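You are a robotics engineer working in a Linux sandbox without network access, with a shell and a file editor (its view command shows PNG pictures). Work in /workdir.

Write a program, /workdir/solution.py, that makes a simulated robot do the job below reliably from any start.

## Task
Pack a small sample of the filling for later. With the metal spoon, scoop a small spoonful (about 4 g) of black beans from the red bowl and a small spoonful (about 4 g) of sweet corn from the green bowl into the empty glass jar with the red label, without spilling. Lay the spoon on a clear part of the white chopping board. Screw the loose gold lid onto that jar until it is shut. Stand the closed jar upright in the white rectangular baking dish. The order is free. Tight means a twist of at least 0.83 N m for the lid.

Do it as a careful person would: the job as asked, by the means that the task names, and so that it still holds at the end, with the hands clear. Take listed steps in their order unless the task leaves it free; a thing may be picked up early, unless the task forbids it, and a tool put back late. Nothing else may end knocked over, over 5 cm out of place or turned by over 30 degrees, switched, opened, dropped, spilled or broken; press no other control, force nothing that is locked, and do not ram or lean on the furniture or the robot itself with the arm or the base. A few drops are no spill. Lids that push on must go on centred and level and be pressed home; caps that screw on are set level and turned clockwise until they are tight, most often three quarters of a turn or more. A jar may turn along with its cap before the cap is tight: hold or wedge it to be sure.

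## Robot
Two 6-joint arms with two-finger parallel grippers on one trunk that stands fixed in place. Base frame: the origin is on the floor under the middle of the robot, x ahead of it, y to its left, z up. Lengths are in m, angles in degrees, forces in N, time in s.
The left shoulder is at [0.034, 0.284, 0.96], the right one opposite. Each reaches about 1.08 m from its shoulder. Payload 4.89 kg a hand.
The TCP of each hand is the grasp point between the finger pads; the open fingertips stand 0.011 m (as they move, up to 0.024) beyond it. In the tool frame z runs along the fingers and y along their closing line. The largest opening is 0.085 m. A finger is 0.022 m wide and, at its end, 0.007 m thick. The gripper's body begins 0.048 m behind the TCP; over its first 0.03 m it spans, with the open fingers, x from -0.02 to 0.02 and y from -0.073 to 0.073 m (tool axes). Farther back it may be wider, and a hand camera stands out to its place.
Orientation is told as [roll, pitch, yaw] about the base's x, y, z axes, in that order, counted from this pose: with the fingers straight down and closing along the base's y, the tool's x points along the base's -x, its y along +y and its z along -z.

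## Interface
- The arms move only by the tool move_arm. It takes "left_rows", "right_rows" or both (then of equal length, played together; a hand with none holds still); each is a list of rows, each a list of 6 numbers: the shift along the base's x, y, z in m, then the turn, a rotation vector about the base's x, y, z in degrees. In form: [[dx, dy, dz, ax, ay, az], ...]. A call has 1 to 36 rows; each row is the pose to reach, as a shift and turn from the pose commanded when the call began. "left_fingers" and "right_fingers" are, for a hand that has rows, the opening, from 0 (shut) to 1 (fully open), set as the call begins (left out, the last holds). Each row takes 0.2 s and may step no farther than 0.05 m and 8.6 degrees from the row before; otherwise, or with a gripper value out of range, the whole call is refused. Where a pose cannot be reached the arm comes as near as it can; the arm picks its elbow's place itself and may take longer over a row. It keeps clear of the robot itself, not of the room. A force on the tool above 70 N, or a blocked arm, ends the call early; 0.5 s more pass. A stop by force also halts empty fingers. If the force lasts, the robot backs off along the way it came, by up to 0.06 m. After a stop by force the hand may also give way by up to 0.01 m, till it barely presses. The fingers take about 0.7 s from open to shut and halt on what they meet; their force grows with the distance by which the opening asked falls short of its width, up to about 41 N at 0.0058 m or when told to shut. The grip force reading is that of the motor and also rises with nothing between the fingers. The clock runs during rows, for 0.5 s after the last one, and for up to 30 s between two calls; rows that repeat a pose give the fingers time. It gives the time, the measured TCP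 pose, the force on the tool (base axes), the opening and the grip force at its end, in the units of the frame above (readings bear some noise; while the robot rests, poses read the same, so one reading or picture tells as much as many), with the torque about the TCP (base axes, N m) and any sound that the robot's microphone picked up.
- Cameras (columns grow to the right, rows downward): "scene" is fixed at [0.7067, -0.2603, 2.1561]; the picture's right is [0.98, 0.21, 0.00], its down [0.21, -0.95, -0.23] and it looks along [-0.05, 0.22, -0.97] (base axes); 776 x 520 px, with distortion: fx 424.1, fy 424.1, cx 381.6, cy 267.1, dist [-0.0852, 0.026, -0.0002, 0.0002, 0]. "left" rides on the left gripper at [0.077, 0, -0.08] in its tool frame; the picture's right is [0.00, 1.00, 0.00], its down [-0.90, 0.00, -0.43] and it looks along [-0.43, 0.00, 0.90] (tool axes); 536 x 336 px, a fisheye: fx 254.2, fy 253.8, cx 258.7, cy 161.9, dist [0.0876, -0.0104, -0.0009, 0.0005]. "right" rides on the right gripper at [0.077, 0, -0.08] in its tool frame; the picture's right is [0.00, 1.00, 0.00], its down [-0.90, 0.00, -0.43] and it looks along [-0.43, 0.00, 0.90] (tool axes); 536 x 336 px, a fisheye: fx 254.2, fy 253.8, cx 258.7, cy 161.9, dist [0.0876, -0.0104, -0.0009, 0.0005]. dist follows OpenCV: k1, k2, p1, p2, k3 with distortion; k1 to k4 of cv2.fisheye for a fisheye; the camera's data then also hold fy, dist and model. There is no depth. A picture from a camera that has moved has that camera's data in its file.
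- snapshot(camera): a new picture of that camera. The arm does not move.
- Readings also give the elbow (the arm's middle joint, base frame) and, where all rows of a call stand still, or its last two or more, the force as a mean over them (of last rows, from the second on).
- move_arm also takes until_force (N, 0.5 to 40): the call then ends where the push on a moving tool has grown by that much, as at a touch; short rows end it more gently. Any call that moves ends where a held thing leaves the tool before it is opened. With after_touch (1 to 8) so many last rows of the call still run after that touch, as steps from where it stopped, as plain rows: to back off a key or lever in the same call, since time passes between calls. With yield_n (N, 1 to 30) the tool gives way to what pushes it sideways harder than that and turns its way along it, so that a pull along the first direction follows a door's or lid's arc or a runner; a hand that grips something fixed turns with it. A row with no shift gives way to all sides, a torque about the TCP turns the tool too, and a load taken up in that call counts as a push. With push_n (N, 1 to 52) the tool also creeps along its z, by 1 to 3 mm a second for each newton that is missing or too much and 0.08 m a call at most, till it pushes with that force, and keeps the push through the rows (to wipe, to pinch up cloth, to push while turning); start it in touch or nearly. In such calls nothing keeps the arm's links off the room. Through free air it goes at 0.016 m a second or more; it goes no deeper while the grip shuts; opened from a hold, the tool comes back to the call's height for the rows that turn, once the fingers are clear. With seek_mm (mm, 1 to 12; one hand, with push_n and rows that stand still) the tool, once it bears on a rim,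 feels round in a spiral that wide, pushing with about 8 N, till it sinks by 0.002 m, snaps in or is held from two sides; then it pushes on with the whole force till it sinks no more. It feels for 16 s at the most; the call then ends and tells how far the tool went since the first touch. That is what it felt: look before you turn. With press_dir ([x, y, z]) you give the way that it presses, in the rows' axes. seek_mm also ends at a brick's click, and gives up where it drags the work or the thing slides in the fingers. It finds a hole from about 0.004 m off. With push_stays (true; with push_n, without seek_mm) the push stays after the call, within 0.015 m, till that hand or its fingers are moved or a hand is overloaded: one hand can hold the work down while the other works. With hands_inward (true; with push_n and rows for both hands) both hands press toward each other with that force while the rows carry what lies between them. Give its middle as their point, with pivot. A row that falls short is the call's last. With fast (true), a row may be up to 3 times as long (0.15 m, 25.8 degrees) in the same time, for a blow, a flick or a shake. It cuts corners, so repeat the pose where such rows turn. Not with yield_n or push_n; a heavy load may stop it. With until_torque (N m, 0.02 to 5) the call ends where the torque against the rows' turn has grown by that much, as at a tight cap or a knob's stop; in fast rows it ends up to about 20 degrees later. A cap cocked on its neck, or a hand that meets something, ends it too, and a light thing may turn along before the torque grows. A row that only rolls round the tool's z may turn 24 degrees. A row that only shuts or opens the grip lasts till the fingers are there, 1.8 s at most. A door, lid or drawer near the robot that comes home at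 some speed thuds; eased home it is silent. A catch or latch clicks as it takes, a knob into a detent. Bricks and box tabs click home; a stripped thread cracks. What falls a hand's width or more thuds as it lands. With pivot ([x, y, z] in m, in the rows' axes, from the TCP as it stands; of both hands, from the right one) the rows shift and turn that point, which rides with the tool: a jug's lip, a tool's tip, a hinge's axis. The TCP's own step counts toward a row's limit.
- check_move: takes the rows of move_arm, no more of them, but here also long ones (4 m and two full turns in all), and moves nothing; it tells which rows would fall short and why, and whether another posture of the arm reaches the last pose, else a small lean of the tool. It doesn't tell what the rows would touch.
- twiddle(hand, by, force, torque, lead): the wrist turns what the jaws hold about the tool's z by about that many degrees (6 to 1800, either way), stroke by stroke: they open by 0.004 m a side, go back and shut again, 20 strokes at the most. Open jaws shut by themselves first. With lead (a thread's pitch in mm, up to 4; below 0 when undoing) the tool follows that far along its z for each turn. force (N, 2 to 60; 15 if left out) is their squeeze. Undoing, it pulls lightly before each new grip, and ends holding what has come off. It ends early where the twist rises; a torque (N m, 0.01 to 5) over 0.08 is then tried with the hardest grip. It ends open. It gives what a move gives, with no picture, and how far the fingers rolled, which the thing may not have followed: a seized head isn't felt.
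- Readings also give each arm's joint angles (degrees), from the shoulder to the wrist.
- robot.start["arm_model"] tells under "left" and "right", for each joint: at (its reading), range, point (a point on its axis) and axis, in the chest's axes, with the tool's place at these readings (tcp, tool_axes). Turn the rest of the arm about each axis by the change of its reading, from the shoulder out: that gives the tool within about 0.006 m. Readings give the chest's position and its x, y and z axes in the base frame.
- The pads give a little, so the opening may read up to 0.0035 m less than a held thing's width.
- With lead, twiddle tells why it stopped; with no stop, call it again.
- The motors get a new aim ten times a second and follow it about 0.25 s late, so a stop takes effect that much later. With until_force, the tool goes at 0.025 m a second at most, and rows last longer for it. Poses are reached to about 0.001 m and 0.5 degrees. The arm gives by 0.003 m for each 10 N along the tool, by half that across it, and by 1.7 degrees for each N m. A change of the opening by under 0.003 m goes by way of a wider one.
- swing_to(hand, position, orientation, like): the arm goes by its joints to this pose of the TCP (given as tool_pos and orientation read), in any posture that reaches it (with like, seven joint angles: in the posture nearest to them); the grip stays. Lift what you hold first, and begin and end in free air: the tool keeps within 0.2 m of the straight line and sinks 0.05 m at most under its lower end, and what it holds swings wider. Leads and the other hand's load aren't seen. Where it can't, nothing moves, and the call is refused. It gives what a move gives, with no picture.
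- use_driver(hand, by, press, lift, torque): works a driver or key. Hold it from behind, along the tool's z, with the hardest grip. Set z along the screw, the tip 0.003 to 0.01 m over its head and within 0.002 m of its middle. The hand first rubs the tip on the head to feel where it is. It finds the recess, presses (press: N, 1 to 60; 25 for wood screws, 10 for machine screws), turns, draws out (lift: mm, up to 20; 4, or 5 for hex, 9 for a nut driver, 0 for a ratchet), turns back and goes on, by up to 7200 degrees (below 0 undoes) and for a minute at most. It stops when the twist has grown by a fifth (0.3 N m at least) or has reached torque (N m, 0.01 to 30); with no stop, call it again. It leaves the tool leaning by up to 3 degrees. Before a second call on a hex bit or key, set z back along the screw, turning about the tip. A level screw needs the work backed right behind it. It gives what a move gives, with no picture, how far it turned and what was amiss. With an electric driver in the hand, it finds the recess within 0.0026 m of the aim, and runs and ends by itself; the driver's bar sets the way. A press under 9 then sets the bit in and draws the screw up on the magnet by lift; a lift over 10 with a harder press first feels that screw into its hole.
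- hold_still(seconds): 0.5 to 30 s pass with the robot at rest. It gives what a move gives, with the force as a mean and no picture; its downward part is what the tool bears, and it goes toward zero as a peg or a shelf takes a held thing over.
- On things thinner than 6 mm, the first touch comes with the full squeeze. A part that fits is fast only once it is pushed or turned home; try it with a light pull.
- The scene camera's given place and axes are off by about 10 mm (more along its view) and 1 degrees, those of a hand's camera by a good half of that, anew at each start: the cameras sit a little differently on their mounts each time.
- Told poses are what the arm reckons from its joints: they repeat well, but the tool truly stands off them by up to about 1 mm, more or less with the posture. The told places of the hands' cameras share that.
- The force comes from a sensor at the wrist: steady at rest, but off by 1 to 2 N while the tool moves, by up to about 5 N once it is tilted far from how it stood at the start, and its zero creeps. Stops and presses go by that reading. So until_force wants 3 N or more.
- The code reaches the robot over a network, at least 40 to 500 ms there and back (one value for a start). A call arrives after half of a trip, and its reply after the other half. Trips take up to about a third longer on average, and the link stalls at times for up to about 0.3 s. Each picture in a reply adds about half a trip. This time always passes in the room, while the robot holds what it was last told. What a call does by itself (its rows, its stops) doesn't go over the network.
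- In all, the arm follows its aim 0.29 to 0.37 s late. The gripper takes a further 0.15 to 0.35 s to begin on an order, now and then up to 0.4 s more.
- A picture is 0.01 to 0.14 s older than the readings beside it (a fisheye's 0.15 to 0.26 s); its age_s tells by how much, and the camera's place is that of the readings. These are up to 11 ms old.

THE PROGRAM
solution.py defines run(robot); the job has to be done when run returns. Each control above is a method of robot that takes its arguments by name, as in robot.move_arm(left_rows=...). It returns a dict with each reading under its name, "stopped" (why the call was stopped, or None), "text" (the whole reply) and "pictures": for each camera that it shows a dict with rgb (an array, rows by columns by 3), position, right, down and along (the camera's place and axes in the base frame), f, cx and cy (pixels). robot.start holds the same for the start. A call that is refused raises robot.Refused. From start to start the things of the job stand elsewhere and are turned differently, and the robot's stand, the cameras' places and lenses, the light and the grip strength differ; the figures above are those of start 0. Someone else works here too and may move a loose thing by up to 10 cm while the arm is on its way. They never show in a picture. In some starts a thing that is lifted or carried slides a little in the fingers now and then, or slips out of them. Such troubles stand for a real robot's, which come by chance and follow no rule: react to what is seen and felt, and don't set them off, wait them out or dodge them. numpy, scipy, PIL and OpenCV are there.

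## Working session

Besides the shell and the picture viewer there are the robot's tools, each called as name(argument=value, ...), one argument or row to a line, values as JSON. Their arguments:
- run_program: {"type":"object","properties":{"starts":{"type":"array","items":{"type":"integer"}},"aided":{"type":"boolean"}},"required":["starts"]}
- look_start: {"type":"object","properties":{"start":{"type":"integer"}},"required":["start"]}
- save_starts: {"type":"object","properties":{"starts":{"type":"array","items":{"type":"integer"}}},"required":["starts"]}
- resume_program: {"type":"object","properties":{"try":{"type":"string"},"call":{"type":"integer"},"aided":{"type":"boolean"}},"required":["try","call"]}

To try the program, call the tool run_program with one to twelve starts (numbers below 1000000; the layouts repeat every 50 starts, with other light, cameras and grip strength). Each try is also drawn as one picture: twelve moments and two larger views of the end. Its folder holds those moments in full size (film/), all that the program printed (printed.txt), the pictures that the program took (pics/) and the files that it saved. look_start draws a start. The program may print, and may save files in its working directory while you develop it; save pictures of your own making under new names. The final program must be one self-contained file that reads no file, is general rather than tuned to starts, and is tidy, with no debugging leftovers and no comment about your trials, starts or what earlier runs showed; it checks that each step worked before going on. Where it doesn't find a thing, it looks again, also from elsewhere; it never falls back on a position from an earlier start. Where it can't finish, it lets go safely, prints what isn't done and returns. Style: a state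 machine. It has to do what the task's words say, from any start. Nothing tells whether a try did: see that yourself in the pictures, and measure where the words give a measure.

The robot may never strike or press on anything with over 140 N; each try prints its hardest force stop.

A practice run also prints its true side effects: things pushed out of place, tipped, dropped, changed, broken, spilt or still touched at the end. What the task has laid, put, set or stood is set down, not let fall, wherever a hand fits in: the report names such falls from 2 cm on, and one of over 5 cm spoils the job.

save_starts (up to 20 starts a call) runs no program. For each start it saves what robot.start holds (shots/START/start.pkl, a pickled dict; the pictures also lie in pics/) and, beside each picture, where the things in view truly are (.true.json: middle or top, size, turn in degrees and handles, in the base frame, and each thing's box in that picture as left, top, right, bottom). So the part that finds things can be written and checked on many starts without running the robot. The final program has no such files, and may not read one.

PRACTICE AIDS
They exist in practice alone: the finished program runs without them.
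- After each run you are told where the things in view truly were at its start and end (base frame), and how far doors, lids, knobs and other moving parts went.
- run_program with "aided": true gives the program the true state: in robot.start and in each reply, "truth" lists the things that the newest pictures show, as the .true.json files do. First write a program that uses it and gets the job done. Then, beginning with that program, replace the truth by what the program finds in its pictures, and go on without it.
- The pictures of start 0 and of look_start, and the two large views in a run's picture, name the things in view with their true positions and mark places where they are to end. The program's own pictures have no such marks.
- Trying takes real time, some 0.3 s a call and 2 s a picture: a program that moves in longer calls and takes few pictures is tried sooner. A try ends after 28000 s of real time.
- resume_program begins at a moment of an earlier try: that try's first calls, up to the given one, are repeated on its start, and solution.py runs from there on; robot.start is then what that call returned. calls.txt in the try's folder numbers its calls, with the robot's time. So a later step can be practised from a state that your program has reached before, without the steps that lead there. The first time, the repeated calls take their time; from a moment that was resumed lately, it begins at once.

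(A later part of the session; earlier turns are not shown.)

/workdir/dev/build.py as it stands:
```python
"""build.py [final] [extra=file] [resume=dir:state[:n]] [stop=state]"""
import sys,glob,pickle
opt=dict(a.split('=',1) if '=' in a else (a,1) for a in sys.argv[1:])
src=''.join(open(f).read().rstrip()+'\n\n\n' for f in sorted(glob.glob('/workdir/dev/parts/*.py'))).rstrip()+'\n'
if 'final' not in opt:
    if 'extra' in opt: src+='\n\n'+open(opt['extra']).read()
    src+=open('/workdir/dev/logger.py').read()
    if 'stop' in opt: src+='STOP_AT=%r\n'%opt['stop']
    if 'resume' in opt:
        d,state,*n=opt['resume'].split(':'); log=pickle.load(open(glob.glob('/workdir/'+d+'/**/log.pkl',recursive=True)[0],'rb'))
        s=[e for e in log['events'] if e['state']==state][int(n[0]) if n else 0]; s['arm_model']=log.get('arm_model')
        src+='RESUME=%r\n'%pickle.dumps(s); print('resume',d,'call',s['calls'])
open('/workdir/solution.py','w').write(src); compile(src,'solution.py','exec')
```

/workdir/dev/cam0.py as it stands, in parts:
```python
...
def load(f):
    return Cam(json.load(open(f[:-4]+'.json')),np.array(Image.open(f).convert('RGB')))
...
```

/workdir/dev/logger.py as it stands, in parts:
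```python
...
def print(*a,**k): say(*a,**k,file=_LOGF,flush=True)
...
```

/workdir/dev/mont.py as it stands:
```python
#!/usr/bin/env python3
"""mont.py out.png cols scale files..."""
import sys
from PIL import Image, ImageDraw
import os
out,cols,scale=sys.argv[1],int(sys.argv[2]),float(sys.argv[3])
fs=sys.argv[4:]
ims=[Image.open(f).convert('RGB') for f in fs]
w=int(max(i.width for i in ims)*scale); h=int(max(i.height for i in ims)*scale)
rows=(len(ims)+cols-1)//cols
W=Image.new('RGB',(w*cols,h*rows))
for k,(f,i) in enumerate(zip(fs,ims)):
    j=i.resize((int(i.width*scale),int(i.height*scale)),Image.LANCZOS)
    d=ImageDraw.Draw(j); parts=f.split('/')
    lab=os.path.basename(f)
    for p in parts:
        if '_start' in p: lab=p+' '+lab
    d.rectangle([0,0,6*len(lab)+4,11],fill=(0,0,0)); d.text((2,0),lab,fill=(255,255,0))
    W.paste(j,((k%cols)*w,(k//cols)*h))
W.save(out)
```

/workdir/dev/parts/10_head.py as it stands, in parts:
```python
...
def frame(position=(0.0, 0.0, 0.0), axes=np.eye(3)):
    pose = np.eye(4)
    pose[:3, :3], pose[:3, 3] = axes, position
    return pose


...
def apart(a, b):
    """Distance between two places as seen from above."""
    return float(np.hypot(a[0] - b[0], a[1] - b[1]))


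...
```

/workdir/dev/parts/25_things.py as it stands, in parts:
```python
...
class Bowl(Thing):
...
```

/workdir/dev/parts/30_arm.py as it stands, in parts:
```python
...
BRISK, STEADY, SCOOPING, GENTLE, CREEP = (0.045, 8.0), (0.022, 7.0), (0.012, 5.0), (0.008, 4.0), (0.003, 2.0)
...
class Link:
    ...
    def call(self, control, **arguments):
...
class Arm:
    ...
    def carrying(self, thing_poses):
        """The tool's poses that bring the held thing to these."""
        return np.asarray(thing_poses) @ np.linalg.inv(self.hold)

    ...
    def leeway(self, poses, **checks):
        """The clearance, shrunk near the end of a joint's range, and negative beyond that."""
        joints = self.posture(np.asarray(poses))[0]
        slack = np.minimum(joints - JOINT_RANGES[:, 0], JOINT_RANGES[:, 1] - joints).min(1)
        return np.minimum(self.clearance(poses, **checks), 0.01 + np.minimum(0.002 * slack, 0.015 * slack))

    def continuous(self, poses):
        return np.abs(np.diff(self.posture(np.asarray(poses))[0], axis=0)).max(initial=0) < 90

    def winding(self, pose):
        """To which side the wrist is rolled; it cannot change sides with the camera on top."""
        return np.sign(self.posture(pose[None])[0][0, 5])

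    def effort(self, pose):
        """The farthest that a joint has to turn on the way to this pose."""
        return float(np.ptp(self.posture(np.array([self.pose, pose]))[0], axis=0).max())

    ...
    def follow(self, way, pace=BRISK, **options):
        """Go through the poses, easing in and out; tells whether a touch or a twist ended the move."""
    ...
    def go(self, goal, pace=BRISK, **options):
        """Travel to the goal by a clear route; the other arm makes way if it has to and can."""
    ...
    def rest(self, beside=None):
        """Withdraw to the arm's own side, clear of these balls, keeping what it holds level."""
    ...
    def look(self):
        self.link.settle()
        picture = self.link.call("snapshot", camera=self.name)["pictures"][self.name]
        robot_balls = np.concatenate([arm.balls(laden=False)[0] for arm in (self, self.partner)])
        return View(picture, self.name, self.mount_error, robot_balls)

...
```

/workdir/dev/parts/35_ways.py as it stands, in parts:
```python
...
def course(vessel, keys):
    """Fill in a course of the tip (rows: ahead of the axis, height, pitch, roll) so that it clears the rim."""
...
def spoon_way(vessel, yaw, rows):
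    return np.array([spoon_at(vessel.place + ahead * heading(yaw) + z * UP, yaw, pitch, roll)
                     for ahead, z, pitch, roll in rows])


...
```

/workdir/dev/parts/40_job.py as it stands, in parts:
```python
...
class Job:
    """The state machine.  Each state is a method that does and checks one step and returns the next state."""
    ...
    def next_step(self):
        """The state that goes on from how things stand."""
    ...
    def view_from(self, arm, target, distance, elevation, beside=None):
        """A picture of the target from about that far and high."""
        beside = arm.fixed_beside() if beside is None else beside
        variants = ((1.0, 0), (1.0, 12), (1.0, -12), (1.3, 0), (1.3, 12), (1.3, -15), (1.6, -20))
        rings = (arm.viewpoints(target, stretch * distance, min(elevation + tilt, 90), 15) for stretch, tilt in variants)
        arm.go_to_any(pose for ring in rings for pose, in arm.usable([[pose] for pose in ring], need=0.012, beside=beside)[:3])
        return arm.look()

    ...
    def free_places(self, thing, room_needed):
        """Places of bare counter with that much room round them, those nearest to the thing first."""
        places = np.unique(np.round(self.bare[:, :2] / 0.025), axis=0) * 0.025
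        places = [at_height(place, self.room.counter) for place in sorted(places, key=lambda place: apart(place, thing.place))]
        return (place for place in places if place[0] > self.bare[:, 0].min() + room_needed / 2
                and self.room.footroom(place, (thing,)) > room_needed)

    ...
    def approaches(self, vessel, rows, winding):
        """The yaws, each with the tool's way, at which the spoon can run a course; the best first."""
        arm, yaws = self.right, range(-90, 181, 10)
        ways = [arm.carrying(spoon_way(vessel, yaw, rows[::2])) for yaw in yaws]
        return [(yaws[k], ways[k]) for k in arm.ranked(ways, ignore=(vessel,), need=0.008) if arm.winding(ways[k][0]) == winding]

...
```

```bash
cd /workdir; python3 - <<'E'
import json,glob
f=sorted(glob.glob('shots/0/pics/*.true.json')+glob.glob('shots/0/*.true.json'))
print(f)
for g in f[:1]:
    d=json.load(open(g))
    t=d if isinstance(d,list) else d.get('things',d)
    for x in t: print(str(x)[:220])
E
grep -h -o "'name': '[a-z ]*'" -r runs/0*/log.txt | sort | uniq -c | head; cat shots/*/pics/*.true.json | grep -o '"name": "[a-z ]*"' | sort | uniq -c
```

```text
['shots/0/pics/000_left.true.json', 'shots/0/pics/000_right.true.json', 'shots/0/pics/000_scene.true.json']
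{'name': 'spoon', 'centre': [0.528, 0.421, 0.919], 'size': [0.189, 0.039, 0.018], 'yaw': 85.0, 'tilt': 0, 'foot_top_z': [0.91, 0.928], 'handles': [[0.526, 0.395, 0.918]], 'box': [323, 147, 417, 168]}
{'name': 'bean bowl', 'centre': [0.582, 0.153, 0.947], 'size': [0.124, 0.124, 0.074], 'yaw': -169.0, 'tilt': 0, 'foot_top_z': [0.91, 0.984], 'box': [185, 159, 261, 230]}
{'name': 'sauce jar', 'centre': [0.566, 0.024, 0.989], 'size': [0.076, 0.076, 0.158], 'yaw': 94.0, 'tilt': 0, 'foot_top_z': [0.91, 1.068], 'box': [107, 155, 182, 240]}
{'name': 'corn bowl', 'centre': [0.667, -0.171, 0.946], 'size': [0.112, 0.112, 0.072], 'yaw': 27.0, 'tilt': 0, 'foot_top_z': [0.91, 0.982], 'box': [53, 195, 109, 253]}
{'name': 'chopping board', 'top': [0.96, -0.27, 0.919], 'size': [0.33, 0.25], 'yaw': -88.0}
{'name': 'dish', 'top': [0.941, 0.169, 0.916], 'size': [0.236, 0.166], 'yaw': 78.0}
     60 "name": "bean bowl"
     60 "name": "chopping board"
     60 "name": "corn bowl"
     60 "name": "dish"
     51 "name": "lid"
     60 "name": "sauce jar"
     60 "name": "spoon"
```

```bash
cd /workdir; grep -n -B3 -A3 hold_still runs/002_start3/solution.py | cut -c1-200; grep -n -i -E "mean|still" runs/002_start3/printed.txt | head -20 | cut -c1-250; grep -n still runs/002_start3/calls.txt
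```

```text
48-    R.go([c[0]+0.02,c[1],1.2],Rd)
49-    R.go([c[0]+0.02,c[1],1.05],Rd); snap('right')
50-    R.go([c[0]+0.02,c[1],1.3],Rd); snap('right')
51:    print(robot.hold_still(seconds=2)['text'])
52-    print(robot.check_move(left_rows=[[0.9,0,0,0,0,0]]))
403:left_mean force: [-0.5, 0.17, -0.3]
412:right_mean force: [0.0, -0.19, -0.17]
29:29 39.1 s hold_still
```

```bash
cd /workdir; cat > dev/x_weigh.py <<'E'
PATIENCE=40
_survey=Job.survey
def survey(self):
    _survey(self); self.to_scoop=[self.room.beans]*3+[self.room.corn]*3
    for b in (self.room.beans,self.room.corn): b.cover*=1.2; b.depth=0.008
    return self.next_step()
Job.survey=survey
_insp0=Job.inspect
def inspect(self,vessel):
    r=_insp0(self,vessel)
    out=[]
    for k in range(3):
        q=self.link.call('hold_still',seconds=8); out.append(q['right_mean force'][2])
    print('WEIGH %s t=%.0f est %.2f'%(vessel.name,q['t'],r[0]),out,q['right_tool_pos'],q['right_orientation'])
    return r
Job.inspect=inspect
_pour0=Job.pour
def pour(self):
    n=len(self.to_scoop); b=self.to_scoop[0]
    r=_pour0(self)
    if len(self.to_scoop)<n: b.given=b.poured=0.0
    return r
Job.pour=pour
E
python3 dev/build.py extra=dev/x_weigh.py stop=lay_spoon
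```

```text
(no output)
```

run_program(
  starts=[103,106],
)

```text
start 103: the program ran to its end; ended at 1249 s after 279 calls; force stops 0; side effects: dessert spoon is still touched; picture: runs/031_start103/film.png
truly, at the start (base frame, m): spoon middle [0.573, 0.405, 0.919], turned 3.0 degrees; bean bowl middle [0.551, 0.199, 0.947], turned 18.0 degrees; sauce jar middle [0.576, 0.054, 0.989], turned 46.0 degrees; corn bowl middle [0.674, -0.201, 0.946], turned 29.0 degrees; chopping board top [0.91, -0.27, 0.919], turned -88.0 degrees; dish top [0.944, 0.211, 0.916], turned -158.0 degrees; lid middle [0.55, -0.3, 0.917], turned -90.0 degrees
truly, at the end (base frame, m): spoon middle [0.516, -0.049, 1.122], turned 60.0 degrees; bean bowl middle [0.551, 0.199, 0.947], turned 18.0 degrees; sauce jar middle [0.576, 0.054, 0.989], turned 46.0 degrees; corn bowl middle [0.674, -0.201, 0.946], turned 29.0 degrees; chopping board top [0.91, -0.27, 0.919], turned -88.0 degrees; dish top [0.944, 0.211, 0.916], turned -158.0 degrees; lid middle [0.55, -0.3, 0.917], turned -90.0 degrees; baking dish middle [0.944, 0.211, 0.94], turned -158.0 degrees
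truly, parts that move: top drawer unit drawer slides from 0 (shut) to 475 (open) mm: 0 at the start, 0 to 0 on the way, 0 at the end
['beans in the jar', 'corn in the jar']

start 106: the program ran to its end; ended at 1367 s after 280 calls; force stops 0; side effects: dessert spoon is still touched; picture: runs/031_start106/film.png
truly, at the start (base frame, m): spoon middle [0.49, 0.508, 0.919], turned -98.0 degrees; bean bowl middle [0.63, 0.125, 0.947], turned 178.0 degrees; sauce jar middle [0.478, 0.172, 0.989], turned 178.0 degrees; corn bowl middle [0.625, -0.083, 0.946], turned 65.0 degrees; chopping board top [0.91, -0.22, 0.919], turned -88.0 degrees; dish top [0.924, 0.213, 0.916], turned -152.0 degrees; lid middle [0.55, -0.25, 0.917], turned -90.0 degrees
truly, at the end (base frame, m): spoon middle [0.554, 0.081, 1.12], turned 130.0 degrees; bean bowl middle [0.63, 0.125, 0.947], turned 178.0 degrees; sauce jar middle [0.478, 0.172, 0.989], turned 178.0 degrees; corn bowl middle [0.625, -0.083, 0.946], turned 65.0 degrees; chopping board top [0.91, -0.22, 0.919], turned -88.0 degrees; dish top [0.924, 0.213, 0.916], turned -152.0 degrees; lid middle [0.55, -0.25, 0.917], turned -90.0 degrees; jalapeno piece middle [0.937, -0.14, 0.923], turned -90.0 degrees; baking dish middle [0.924, 0.213, 0.94], turned -152.0 degrees; chopping board middle [0.91, -0.2, 0.914], turned -88.0 degrees
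truly, parts that move: top drawer unit drawer slides from 0 (shut) to 475 (open) mm: 0 at the start, 0 to 0 on the way, 0 at the end
['beans in the jar', 'corn in the jar']
```

```bash
cd /workdir; cp dev/fallback_030.py solution.py; for d in runs/031*; do echo $d; grep -E "WEIGH|IN JAR|^[a-z_]+: " $d/log.txt | cut -c1-130; done; python3 dev/injar.py runs/031_*
```

```text
runs/031_start103
pick_spoon: the spoon is not squarely between the fingers
WEIGH bean bowl t=155 est 0.01 [-2.13, -2.28, -2.25] [0.4596, 0.0427, 1.0678] [0.0, 62.0, -120.0]
WEIGH bean bowl t=191 est 4.31 [-2.31, -2.37, -2.4] [0.46, 0.0411, 1.0699] [-6.3, 61.3, -126.1]
WEIGH jar t=225 est 3.40 [-2.78, -2.88, -3.05] [0.4413, -0.1028, 1.1336] [0.1, 61.0, -130.2]
WEIGH jar t=263 est 0.00 [-2.94, -2.97, -2.88] [0.4419, -0.1036, 1.1325] [0.3, 61.6, -130.2]
load IN JAR black 4.27 g
WEIGH bean bowl t=300 est 0.00 [-2.49, -2.53, -2.41] [0.4577, 0.0405, 1.0679] [2.8, 61.9, -117.2]
WEIGH bean bowl t=336 est 0.90 [-2.5, -2.19, -2.12] [0.4587, 0.0417, 1.07] [-6.2, 61.7, -126.0]
WEIGH bean bowl t=371 est 2.35 [-2.55, -2.51, -2.61] [0.4577, 0.0409, 1.0698] [3.6, 61.2, -117.2]
WEIGH bean bowl t=407 est 2.51 [-2.54, -2.53, -2.48] [0.4585, 0.0417, 1.0686] [-0.3, 62.5, -120.4]
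WEIGH bean bowl t=443 est 3.68 [-2.47, -2.56, -2.56] [0.4584, 0.0405, 1.0678] [-3.1, 62.7, -123.3]
WEIGH jar t=477 est 3.07 [-2.82, -2.8, -2.83] [0.4403, -0.1059, 1.123] [-0.1, 65.8, -130.4]
WEIGH jar t=515 est 0.00 [-2.6, -2.84, -2.96] [0.4402, -0.1049, 1.1226] [0.4, 66.0, -130.1]
load IN JAR black 9.78 g
WEIGH bean bowl t=552 est 0.01 [-2.33, -2.28, -2.32] [0.4571, 0.0384, 1.0629] [-7.2, 63.9, -127.1]
WEIGH bean bowl t=588 est 1.27 [-2.52, -2.45, -2.54] [0.4566, 0.0388, 1.0583] [4.0, 66.0, -116.2]
WEIGH bean bowl t=624 est 4.12 [-2.75, -2.74, -2.62] [0.457, 0.0394, 1.0696] [3.3, 62.0, -117.2]
WEIGH jar t=657 est 3.96 [-3.09, -2.93, -2.97] [0.4417, -0.1048, 1.1332] [-3.2, 62.2, -133.0]
WEIGH jar t=696 est 0.00 [-2.61, -2.65, -2.7] [0.44, -0.1042, 1.1388] [3.2, 59.9, -127.6]
load IN JAR black 12.65 g
WEIGH corn bowl t=733 est 0.00 [-3.85, -3.78, -3.87] [0.5005, -0.2646, 1.0674] [9.4, 61.6, -150.6]
WEIGH corn bowl t=769 est 3.55 [-4.21, -4.2, -4.07] [0.4993, -0.2611, 1.0694] [-9.6, 61.3, -170.0]
WEIGH jar t=804 est 3.29 [-2.88, -2.84, -2.66] [0.441, -0.1034, 1.1326] [0.7, 63.0, -130.1]
WEIGH jar t=842 est 0.00 [-2.74, -2.66, -2.71] [0.4401, -0.1042, 1.138] [0.7, 61.0, -130.0]
load IN JAR yellow 7.38 g
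WEIGH corn bowl t=879 est 0.00 [-3.41, -3.31, -3.46] [0.5137, -0.2936, 1.0683] [-0.5, 62.2, -150.0]
WEIGH corn bowl t=914 est 0.41 [-3.8, -3.83, -3.71] [0.5122, -0.291, 1.0658] [-3.2, 63.6, -153.8]
WEIGH corn bowl t=950 est 3.22 [-3.67, -3.79, -3.83] [0.5116, -0.2906, 1.066] [0.5, 63.1, -150.7]
WEIGH jar t=988 est 2.72 [-2.2, -2.27, -2.19] [0.4704, -0.1263, 1.1325] [-3.5, 63.4, -123.9]
WEIGH jar t=1026 est 0.00 [-2.43, -2.42, -2.24] [0.4697, -0.1255, 1.1289] [1.0, 64.5, -119.7]
load IN JAR yellow 13.22 g
WEIGH corn bowl t=1063 est 0.00 [-3.66, -3.54, -3.68] [0.5115, -0.2921, 1.0657] [-4.0, 63.5, -153.9]
WEIGH corn bowl t=1099 est 1.14 [-3.78, -3.75, -3.85] [0.5121, -0.2919, 1.0651] [-2.5, 64.0, -153.0]
WEIGH corn bowl t=1134 est 2.91 [-3.84, -3.74, -3.54] [0.5124, -0.2915, 1.0652] [-3.1, 64.1, -153.3]
WEIGH corn bowl t=1170 est 3.41 [-4.01, -3.88, -3.82] [0.5124, -0.292, 1.0646] [-3.9, 64.3, -154.3]
WEIGH jar t=1208 est 3.12 [-2.19, -2.25, -2.22] [0.4694, -0.1246, 1.1311] [-2.5, 64.3, -123.3]
WEIGH jar t=1245 est 0.00 [-2.13, -2.31, -2.4] [0.4705, -0.1263, 1.1333] [-2.9, 63.1, -123.0]
load IN JAR yellow 16.29 g
runs/031_start106
WEIGH bean bowl t=139 est 0.01 [-3.5, -3.48, -3.48] [0.5146, -0.0147, 1.0665] [0.0, 62.1, -129.8]
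WEIGH bean bowl t=177 est 4.56 [-3.7, -3.81, -3.47] [0.5133, -0.014, 1.0701] [-2.8, 60.9, -133.2]
WEIGH jar t=212 est 4.71 [-3.46, -3.63, -3.74] [0.3748, -0.0058, 1.1332] [0.1, 60.6, -120.1]
WEIGH jar t=253 est 0.00 [-2.87, -2.63, -2.75] [0.3743, -0.0044, 1.1383] [0.0, 58.8, -120.8]
load IN JAR black 7.90 g
WEIGH bean bowl t=294 est 0.17 [-2.18, -2.22, -2.3] [0.7194, -0.0335, 1.0685] [-9.6, 61.3, -69.8]
WEIGH bean bowl t=332 est 3.76 [-2.76, -2.61, -2.41] [0.7205, -0.0328, 1.0702] [0.0, 60.9, -60.0]
WEIGH jar t=372 est 3.36 [-2.11, -1.88, -1.74] [0.6126, 0.0148, 1.131] [0.3, 62.2, -50.0]
WEIGH jar t=412 est 0.03 [-1.77, -1.63, -1.61] [0.6096, 0.0148, 1.1328] [-2.9, 61.3, -53.2]
load IN JAR black 11.85 g
WEIGH bean bowl t=452 est 0.16 [-1.76, -1.51, -1.7] [0.7216, -0.0332, 1.0691] [-6.4, 61.7, -66.0]
WEIGH bean bowl t=490 est 2.44 [-2.23, -2.35, -2.27] [0.7208, -0.0333, 1.0683] [0.0, 61.7, -60.3]
WEIGH bean bowl t=527 est 2.47 [-2.34, -2.22, -1.95] [0.7217, -0.0335, 1.0686] [-3.3, 61.9, -63.2]
WEIGH bean bowl t=565 est 2.37 [-2.31, -2.2, -2.24] [0.7216, -0.0326, 1.0688] [-2.4, 61.9, -62.4]
WEIGH bean bowl t=603 est 3.00 [-2.13, -2.1, -2.15] [0.7212, -0.0334, 1.0696] [-0.4, 61.5, -60.5]
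WEIGH bean bowl t=641 est 5.37 [-2.56, -2.51, -2.37] [0.7216, -0.0328, 1.0669] [-2.8, 62.6, -62.6]
WEIGH bean bowl t=686 est 3.25 [-2.08, -1.93, -1.89] [0.7215, -0.0333, 1.0672] [-3.1, 63.0, -63.4]
WEIGH jar t=726 est 2.56 [-1.77, -1.91, -2.01] [0.6101, 0.0131, 1.1346] [0.1, 61.3, -50.3]
WEIGH jar t=766 est 0.03 [-1.86, -2.03, -2.19] [0.6095, 0.0143, 1.1295] [-3.1, 63.2, -53.0]
load IN JAR black 13.40 g
WEIGH corn bowl t=807 est 0.00 [-2.33, -2.29, -2.51] [0.7155, -0.2419, 1.0649] [-6.2, 63.0, -66.6]
WEIGH corn bowl t=845 est 4.65 [-2.62, -2.63, -2.54] [0.716, -0.24, 1.0732] [-3.0, 59.8, -62.8]
WEIGH jar t=886 est 4.89 [-2.04, -1.93, -2.1] [0.6112, 0.0132, 1.1359] [-5.7, 60.6, -55.3]
WEIGH jar t=927 est 0.00 [-2.56, -2.27, -1.88] [0.611, 0.0143, 1.1376] [-2.8, 59.9, -53.0]
load IN JAR yellow 13.21 g
WEIGH corn bowl t=967 est 0.00 [-2.37, -2.33, -2.53] [0.715, -0.2408, 1.0665] [-2.9, 62.5, -63.1]
WEIGH corn bowl t=1005 est 1.69 [-2.36, -2.46, -2.31] [0.7164, -0.2413, 1.0674] [-3.3, 62.7, -63.1]
WEIGH corn bowl t=1043 est 2.55 [-3.12, -2.71, -2.65] [0.7162, -0.2418, 1.0645] [0.4, 63.7, -59.6]
WEIGH corn bowl t=1081 est 4.68 [-2.5, -2.42, -2.62] [0.7168, -0.2413, 1.0646] [-3.4, 63.0, -63.8]
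WEIGH jar t=1123 est 4.16 [-2.18, -1.77, -1.71] [0.6104, 0.0144, 1.13] [-3.7, 64.7, -53.7]
WEIGH jar t=1163 est 0.00 [-1.59, -1.9, -2.26] [0.611, 0.0134, 1.132] [-6.2, 62.9, -56.4]
load IN JAR yellow 18.66 g
WEIGH corn bowl t=1204 est 0.00 [-2.26, -2.26, -2.24] [0.7157, -0.2424, 1.0618] [-7.5, 65.0, -67.4]
WEIGH corn bowl t=1242 est 1.78 [-2.4, -2.29, -2.35] [0.716, -0.2401, 1.0674] [-6.3, 62.9, -66.0]
WEIGH corn bowl t=1279 est 3.67 [-2.46, -2.61, -2.38] [0.7167, -0.2416, 1.0648] [-0.2, 63.5, -60.2]
WEIGH jar t=1322 est 3.19 [-1.93, -1.97, -2.11] [0.6101, 0.0117, 1.1284] [1.0, 64.9, -49.7]
WEIGH jar t=1362 est 0.00 [-1.73, -1.89, -1.95] [0.6104, 0.013, 1.1291] [0.1, 64.8, -50.1]
load IN JAR yellow 19.80 g
```

View /tmp/a.png

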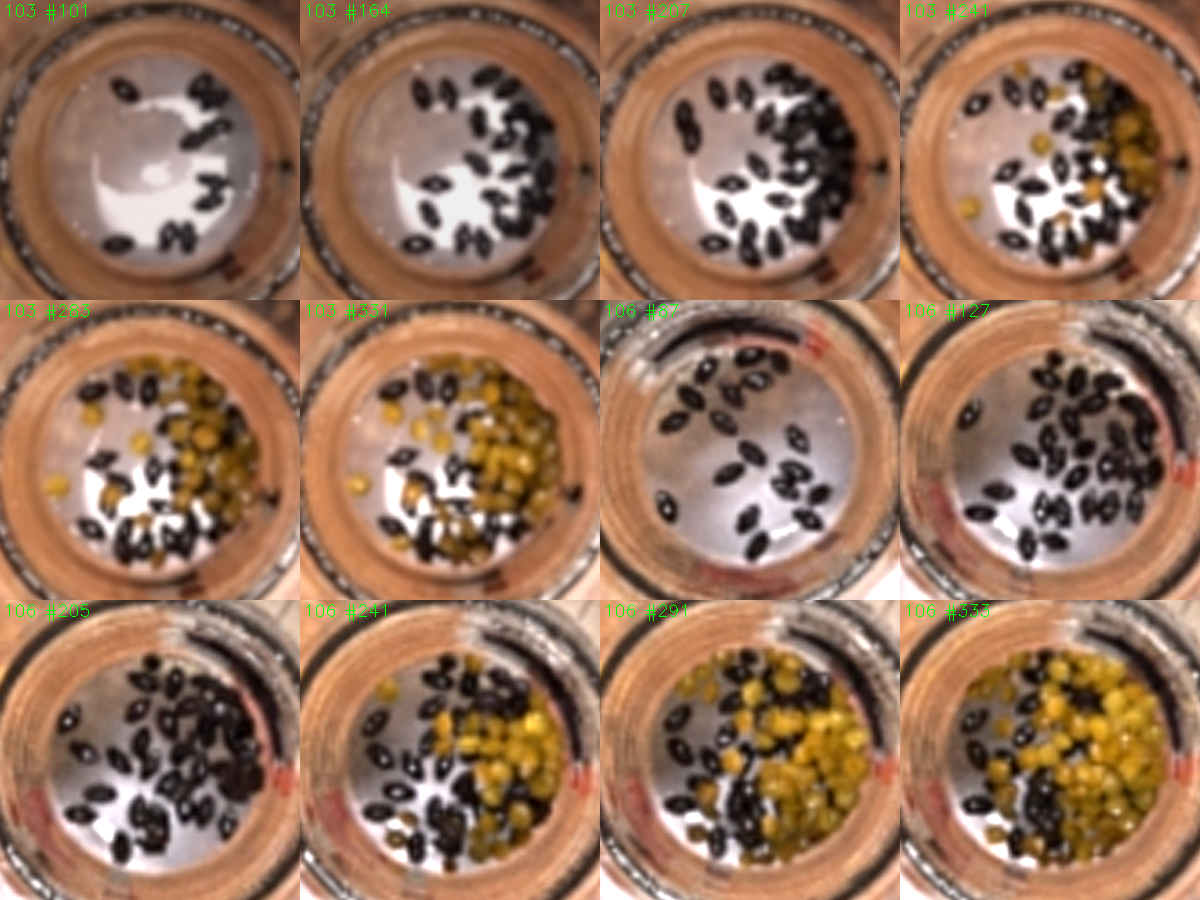

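```bash
cd /workdir; grep -rIl -i -E "spil|gram" runs/*/printed.txt runs/*/log.txt 2>/dev/null | head; grep -n -i -E "0\.45|0\.27|gram|density" dev/*.py /tmp/t*.py 2>/dev/null | cut -c1-200 | head -20; ls -la runs/00[2-9]* -d; python3 - <<'E'
import cv2,numpy as np,glob
ims=[]
for f,(x,y) in (('runs/031_start106/pics/087_left.png',(258,128)),):
    im=cv2.imread(f); ims.append(cv2.resize(im[y-45:y+45,x-45:x+45],None,fx=7,fy=7,interpolation=cv2.INTER_CUBIC))
fs=sorted(glob.glob('runs/030_start60/pics/0[56]*_left.png')); print(fs)
im=cv2.imread(fs[3]); ims.append(cv2.resize(im[60:270,150:360],None,fx=3,fy=3,interpolation=cv2.INTER_CUBIC))
cv2.imwrite('/tmp/a.png',np.hstack(ims))
E
```

```text
dev/collect.py:2:SURVEY={'left':[((0.56,0.40,0.33),180,90),((0.62,0.42,0.27),270,60),((0.80,0.33,0.31),285,55)],'right':[((0.56,-0.18,0.33),180,90),((0.62,-0.25,0.27),90,60),((0.80,-0.33,0.31),75,55)]
dev/collect.py:29:    L.go(ps[L.best([[p] for p in ps],penalties=[0,0.1])],opening=0.45); TAG[0]='spoon near'; L.look()
dev/dry.py:25:            if P[0,3]>0.45 and all(apart(spot(P),spot(T[m]))>(0.13 if m not in('board','dish') else 0.2) for m in T if m!=n): T[n]=P; break
dev/dry_stubs.py:3:        rgb=np.full(points.shape,200.0); rgb[(np.abs(points[...,0]-0.965)<0.05)&(np.abs(points[...,1]+0.27)<0.095)]=0; rgb[points[...,1]>-0.105]=0
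dev/e5.py:6:    both(L,Rr,turn_path(L,[0.68,0.0,1.2],yl,270,el,90),turn_path(Rr,[0.45,-0.3,1.3],yr,180,er,90))
dev/fallback_030.py:156:            "yellow": ramp(yellowness - warmth, 0.15, 0.45),
dev/fallback_030.py:443:        return [("edge", strokes(*sides) @ facing, 0.45), ("edge", strokes(*arcs) @ facing, 0.35),
dev/fallback_030.py:1098:SCATTER = 106           # square mm that a gram of either filling covers in a single layer
dev/fallback_030.py:1241:TOUR = [(0.58, 0.42, 0.33, 180, 90), (0.62, 0.36, 0.27, 270, 60), (0.78, 0.32, 0.31, 290, 55),
dev/fallback_030.py:1242:        (0.62, 0.24, 0.27, 80, 72)]
dev/fuzz.py:20:    for n,dx,dy in (('dish',(0.27,0.41),(0.42,0.59)),('spoon',(-0.08,0.12),(0.64,0.85)),('beans',(-0.06,0.12),(0.36,0.7)),('corn',(-0.05,0.14),(-0.05,0.21)),('jar',(-0.08,0.16),(0.06,0.
/tmp/t61.py:7:for pl,pr in ((P([0.488,0.4718,1.0513],[-0.2,51.9,59.8]),P([0.3602,0.3333,1.0973],[-14.9,29.0,-159.5])),(P([0.4677,0.4789,1.051],[0.5,52.2,80.2]),P([0.3645,0.3384,1.0994],[-13.7,25.4,-15
drwxr-xr-x 4 agent agent 4096 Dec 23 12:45 runs/002_start3
drwxr-xr-x 4 agent agent 4096 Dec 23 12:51 runs/003_start12
drwxr-xr-x 4 agent agent 4096 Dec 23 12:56 runs/004_start17
drwxr-xr-x 4 agent agent 4096 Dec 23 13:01 runs/005_start15
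drwxr-xr-x 4 agent agent 4096 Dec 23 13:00 runs/005_start17
drwxr-xr-x 4 agent agent 4096 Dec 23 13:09 runs/006_start17
drwxr-xr-x 4 agent agent 4096 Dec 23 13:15 runs/007_start17
drwxr-xr-x 4 agent agent 4096 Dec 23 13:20 runs/008_start13
drwxr-xr-x 4 agent agent 4096 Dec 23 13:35 runs/009_start17
['runs/030_start60/pics/052_left.png', 'runs/030_start60/pics/057_left.png', 'runs/030_start60/pics/062_left.png', 'runs/030_start60/pics/067_left.png']
```

View /tmp/a.png

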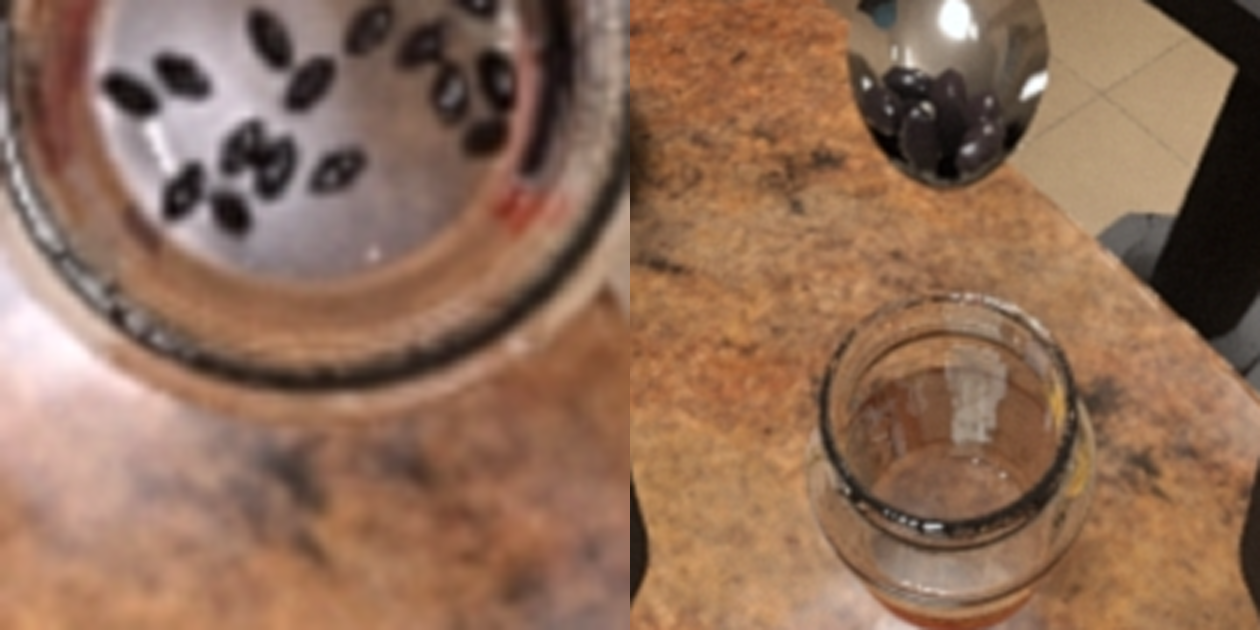

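```bash
cd /workdir; cat > dev/x_dump.py <<'E'
def pour(self):
    arm=self.right; b=self.to_scoop[0]
    fake=Bowl('spot',0.08,0.004,'red','black',600)
    rows=course(fake,[(-0.01,0.12,10),(0,0.03,15),(0,0.012,30),(-0.01,0.008,50),(-0.02,0.008,60),(-0.03,0.03,60)])
    used=getattr(self,'used',[])
    for p in self.free_places(b,0.09):
        if any(apart(p,u)<0.15 for u in used) or p[0]<0.56: continue
        fake.rest=frame(p)
        ap=self.approaches(fake,rows[:-8],arm.winding(arm.pose)) or []
        ways=[(y,arm.carrying(spoon_way(fake,y,rows))) for y in range(-90,181,10)]
        ways=[(y,w) for y,w in ways if arm.leeway(w[::2],laden=False).min()>0.006 and arm.winding(w[0])==arm.winding(arm.pose) and arm.continuous(w)]
        if ways: break
    self.used=used+[p]
    y,w=min(ways,key=lambda yw: arm.effort(yw[1][0]))
    self.left.rest(); arm.go(w[0],STEADY); arm.look(); arm.follow(w,GENTLE); arm.follow([w[0]],STEADY)
    self.room.spoon.level_only=self.spoonful=False
    arm.rest(); v=self.view_from(self.left,p,0.2,85); print('DUMP',b.name,p,v.index)
    self.to_scoop=[self.room.corn] if b is self.room.beans else []
    return self.next_step()
Job.pour=pour
E
python3 dev/build.py extra=dev/x_dump.py stop=lay_spoon resume=runs/031_start106:pour:0
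```

```text
resume runs/031_start106 call 46
```

resume_program(
  try="031_start106",
  call=46,
)

```text
start 106: the program ran to its end; ended at 283 s after 30 calls; force stops 0; side effects: spilled 13 ml or g; dessert spoon is still touched; something was spilt; picture: runs/032_start106/film.png
truly, at the start (base frame, m): spoon middle [0.49, 0.508, 0.919], turned -98.0 degrees; bean bowl middle [0.63, 0.125, 0.947], turned 178.0 degrees; sauce jar middle [0.478, 0.172, 0.989], turned 178.0 degrees; corn bowl middle [0.625, -0.083, 0.946], turned 65.0 degrees; chopping board top [0.91, -0.22, 0.919], turned -88.0 degrees; dish top [0.924, 0.213, 0.916], turned -152.0 degrees; lid middle [0.55, -0.25, 0.917], turned -90.0 degrees
truly, at the end (base frame, m): spoon middle [0.397, -0.398, 1.261], turned 85.0 degrees; bean bowl middle [0.63, 0.125, 0.947], turned 178.0 degrees; sauce jar middle [0.478, 0.172, 0.989], turned 178.0 degrees; corn bowl middle [0.623, -0.065, 0.946], turned 64.0 degrees; chopping board top [0.91, -0.22, 0.919], turned -88.0 degrees; dish top [0.924, 0.213, 0.916], turned -152.0 degrees; lid middle [0.55, -0.25, 0.917], turned -90.0 degrees; top drawer unit drawer middle [0.691, -0.27, 0.785], slid to 0.0 (shut 0.0, open 0.475); jalapeno piece middle [0.856, -0.26, 0.922], turned -85.0 degrees; jalapeno piece middle [0.856, -0.268, 0.922], turned -93.0 degrees; jalapeno piece middle [0.866, -0.246, 0.928], turned -124.0 degrees; jalapeno piece middle [0.867, -0.245, 0.922], turned -90.0 degrees; jalapeno piece middle [0.871, -0.235, 0.922], turned -92.0 degrees; jalapeno piece middle [0.865, -0.263, 0.922], turned -89.0 degrees; jalapeno piece middle [0.861, -0.276, 0.921], turned -91.0 degrees; jalapeno piece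 middle [0.876, -0.223, 0.922], turned -94.0 degrees
truly, parts that move: top drawer unit drawer slides from 0 (shut) to 475 (open) mm: 0 at the start, 0 to 0 on the way, 0 at the end; gas range front left knob turns from 0 (shut) to 160 (open) degrees: 0 at the start, 0 to 0 on the way, 0 at the end
[]
```

```bash
cd /workdir; cp dev/fallback_030.py solution.py; cat runs/032_start106/log.txt | cut -c1-150; ls runs/032_start106/pics/*.png | tail -20; python3 dev/mont.py /tmp/a.png 3 0.8 $(ls runs/032_start106/pics/*.png | tail -12)
```

```text
== pour t=177 call=46
DUMP bean bowl [0.6    0.075  0.9087] 1
== scoop t=204 call=54
  219 refit roll -3 1.03 views [2, 3] shift [-1.5 -0.8  0.3] turn [-3.  -0.  -0.2] 
  219 locate corn bowl True views [2, 3] best 1.21 rest 1.21 1.21 0.24 [ 0.6258 -0.0832] 0  lie [0]
load corn bowl yellow depth 0.0080 -> 0.00 g (0)
  CHECK every row is in reach ['stopped', 'text', 'every row is in reach', 'pictures']
  230 refit roll -0 1.03 views [4, 5] shift [1.6 0.8 0.3] turn [ 3.  -0.5  0.4] 
  230 locate corn bowl True views [4, 5] best 1.26 rest 1.26 1.26 0.26 [ 0.6258 -0.0835] 0  lie [0]
load corn bowl yellow depth 0.0080 -> 5.62 g (803)
  248 refit roll 0 1.07 views [6, 7] shift [-0.  0. -1.] turn [ 0.  -1.  -0.3] 
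  248 locate corn bowl True views [6, 7] best 1.21 rest 1.21 1.21 0.28 [ 0.6258 -0.0835] 0  lie [0]
load corn bowl yellow depth 0.0069 -> 3.48 g (583)
== pour t=248 call=68
DUMP corn bowl [ 0.625  -0.125   0.9087] 9
== lay_spoon t=281 call=76
end t=281
runs/032_start106/pics/070_right.png
runs/032_start106/pics/077_left.png
runs/032_start106/pics/082_left.png
runs/032_start106/pics/083_right.png
runs/032_start106/pics/086_left.png
runs/032_start106/pics/088_right.png
runs/032_start106/pics/093_left.png
runs/032_start106/pics/094_right.png
runs/032_start106/pics/097_right.png
runs/032_start106/pics/104_left.png
```

View /tmp/a.png

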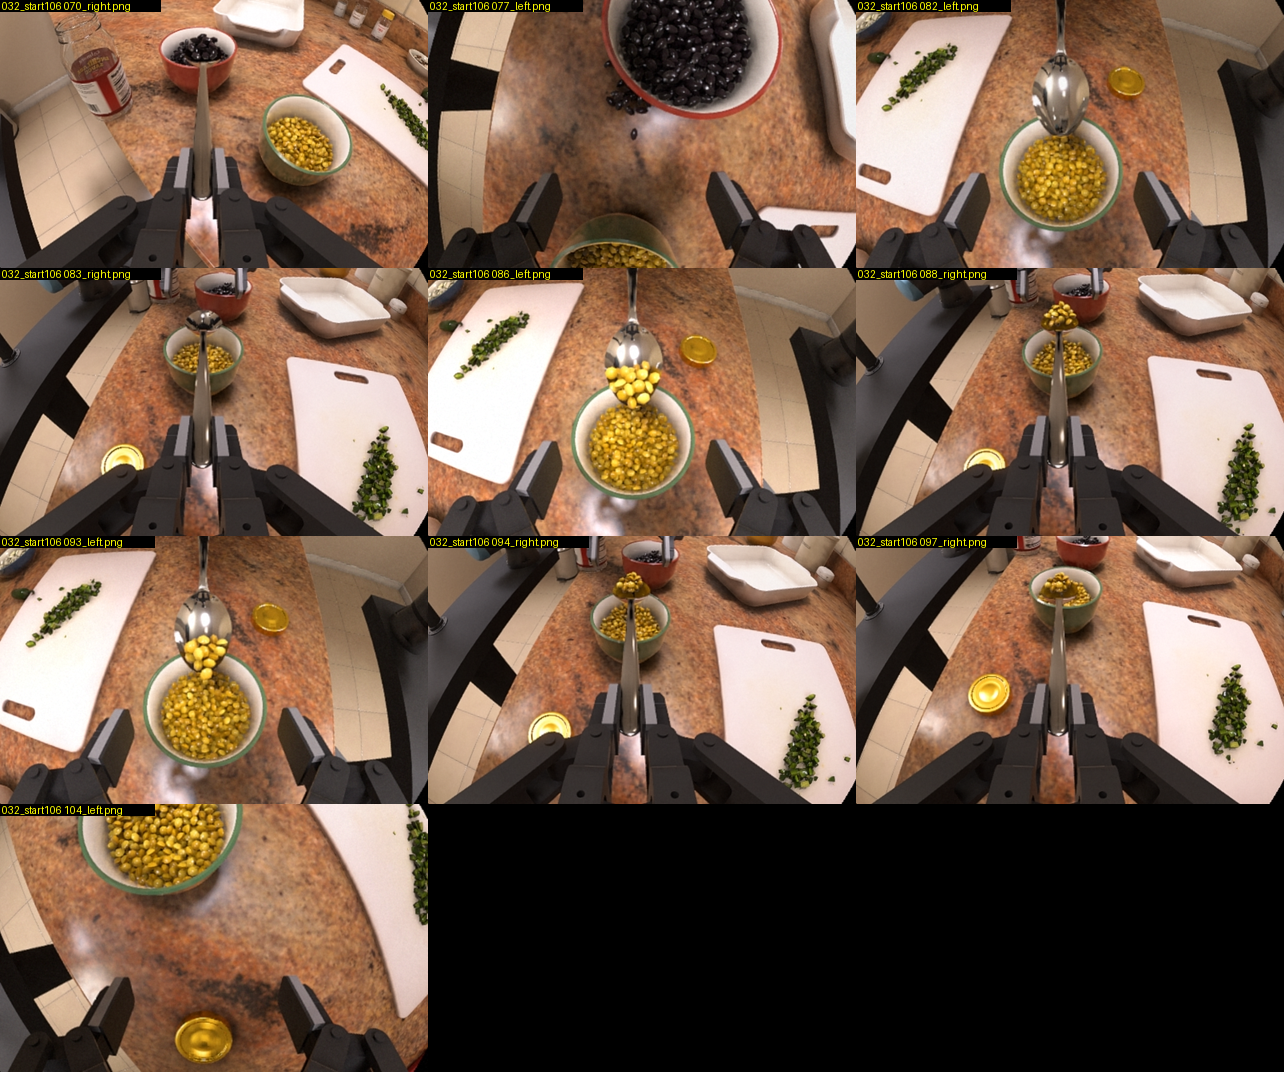

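```bash
cd /workdir; sed -i 's/for p in self.free_places(b,0.09):/for p in (q for q in self.free_places(self.room.spoon,0.085)):/; s/self.to_scoop=\[self.room.corn\] if b is self.room.beans else \[\]/self.to_scoop=[]/' dev/x_dump.py
python3 dev/build.py extra=dev/x_dump.py stop=lay_spoon resume=runs/031_start106:pour:0; grep -n "^== pour" runs/031_start106/log.txt
```

```text
resume runs/031_start106 call 46
24:== pour t=177 call=46
43:== pour t=332 call=77
82:== pour t=686 call=145
101:== pour t=845 call=177
128:== pour t=1081 call=223
151:== pour t=1279 call=262
```

resume_program(
  try="031_start106",
  call=46,
)

```text
start 106: the program ran to its end; ended at 209 s after 8 calls; force stops 0; side effects: spilled 9 ml or g; dessert spoon is still touched; something was spilt; picture: runs/033_start106/film.png
truly, at the start (base frame, m): spoon middle [0.49, 0.508, 0.919], turned -98.0 degrees; bean bowl middle [0.63, 0.125, 0.947], turned 178.0 degrees; sauce jar middle [0.478, 0.172, 0.989], turned 178.0 degrees; corn bowl middle [0.625, -0.083, 0.946], turned 65.0 degrees; chopping board top [0.91, -0.22, 0.919], turned -88.0 degrees; dish top [0.924, 0.213, 0.916], turned -152.0 degrees; lid middle [0.55, -0.25, 0.917], turned -90.0 degrees
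truly, at the end (base frame, m): spoon middle [0.406, -0.395, 1.226], turned 80.0 degrees; bean bowl middle [0.63, 0.125, 0.947], turned 178.0 degrees; sauce jar middle [0.478, 0.172, 0.989], turned 178.0 degrees; corn bowl middle [0.625, -0.083, 0.946], turned 65.0 degrees; chopping board top [0.91, -0.22, 0.919], turned -88.0 degrees; dish top [0.924, 0.213, 0.916], turned -152.0 degrees; lid middle [0.55, -0.25, 0.917], turned -90.0 degrees; jalapeno piece middle [0.856, -0.26, 0.922], turned -85.0 degrees; jalapeno piece middle [0.856, -0.268, 0.922], turned -93.0 degrees; jalapeno piece middle [0.861, -0.276, 0.921], turned -91.0 degrees; jalapeno piece middle [0.866, -0.246, 0.928], turned -124.0 degrees; jalapeno piece middle [0.862, -0.281, 0.923], turned -91.0 degrees; jalapeno piece middle [0.865, -0.263, 0.922], turned -89.0 degrees; jalapeno piece middle [0.867, -0.245, 0.922], turned -90.0 degrees; jalapeno piece middle [0.865, -0.288, 0.922], turned -91.0 degrees; jalapeno piece middle [0.871, -0.261, 0.928], turned -113.0 degrees
truly, parts that move: top drawer unit drawer slides from 0 (shut) to 475 (open) mm: 0 at the start, 0 to 0 on the way, 0 at the end; gas range front left knob turns from 0 (shut) to 160 (open) degrees: 0 at the start, 0 to 0 on the way, 0 at the end
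[]
```

```bash
cd /workdir; cp dev/fallback_030.py solution.py; cat runs/033_start106/log.txt; python3 - <<'E'
import cv2,glob,numpy as np
fs=sorted(glob.glob('runs/033_start106/pics/*.png')); print(fs)
a=cv2.imread(fs[-1]); b=cv2.imread(sorted(glob.glob('runs/032_start106/pics/093_left.png'))[0])
cv2.imwrite('/tmp/a.png',np.hstack([cv2.resize(a[0:300,110:410],None,fx=2.4,fy=2.4,interpolation=cv2.INTER_CUBIC),cv2.resize(b[90:210,215:305],None,fx=6,fy=6,interpolation=cv2.INTER_CUBIC)]))
E
```

```text
== pour t=177 call=46
DUMP bean bowl [ 0.675  -0.225   0.9087] 1
== lay_spoon t=208 call=54
end t=208
['runs/033_start106/pics/071_right.png', 'runs/033_start106/pics/079_left.png']
```

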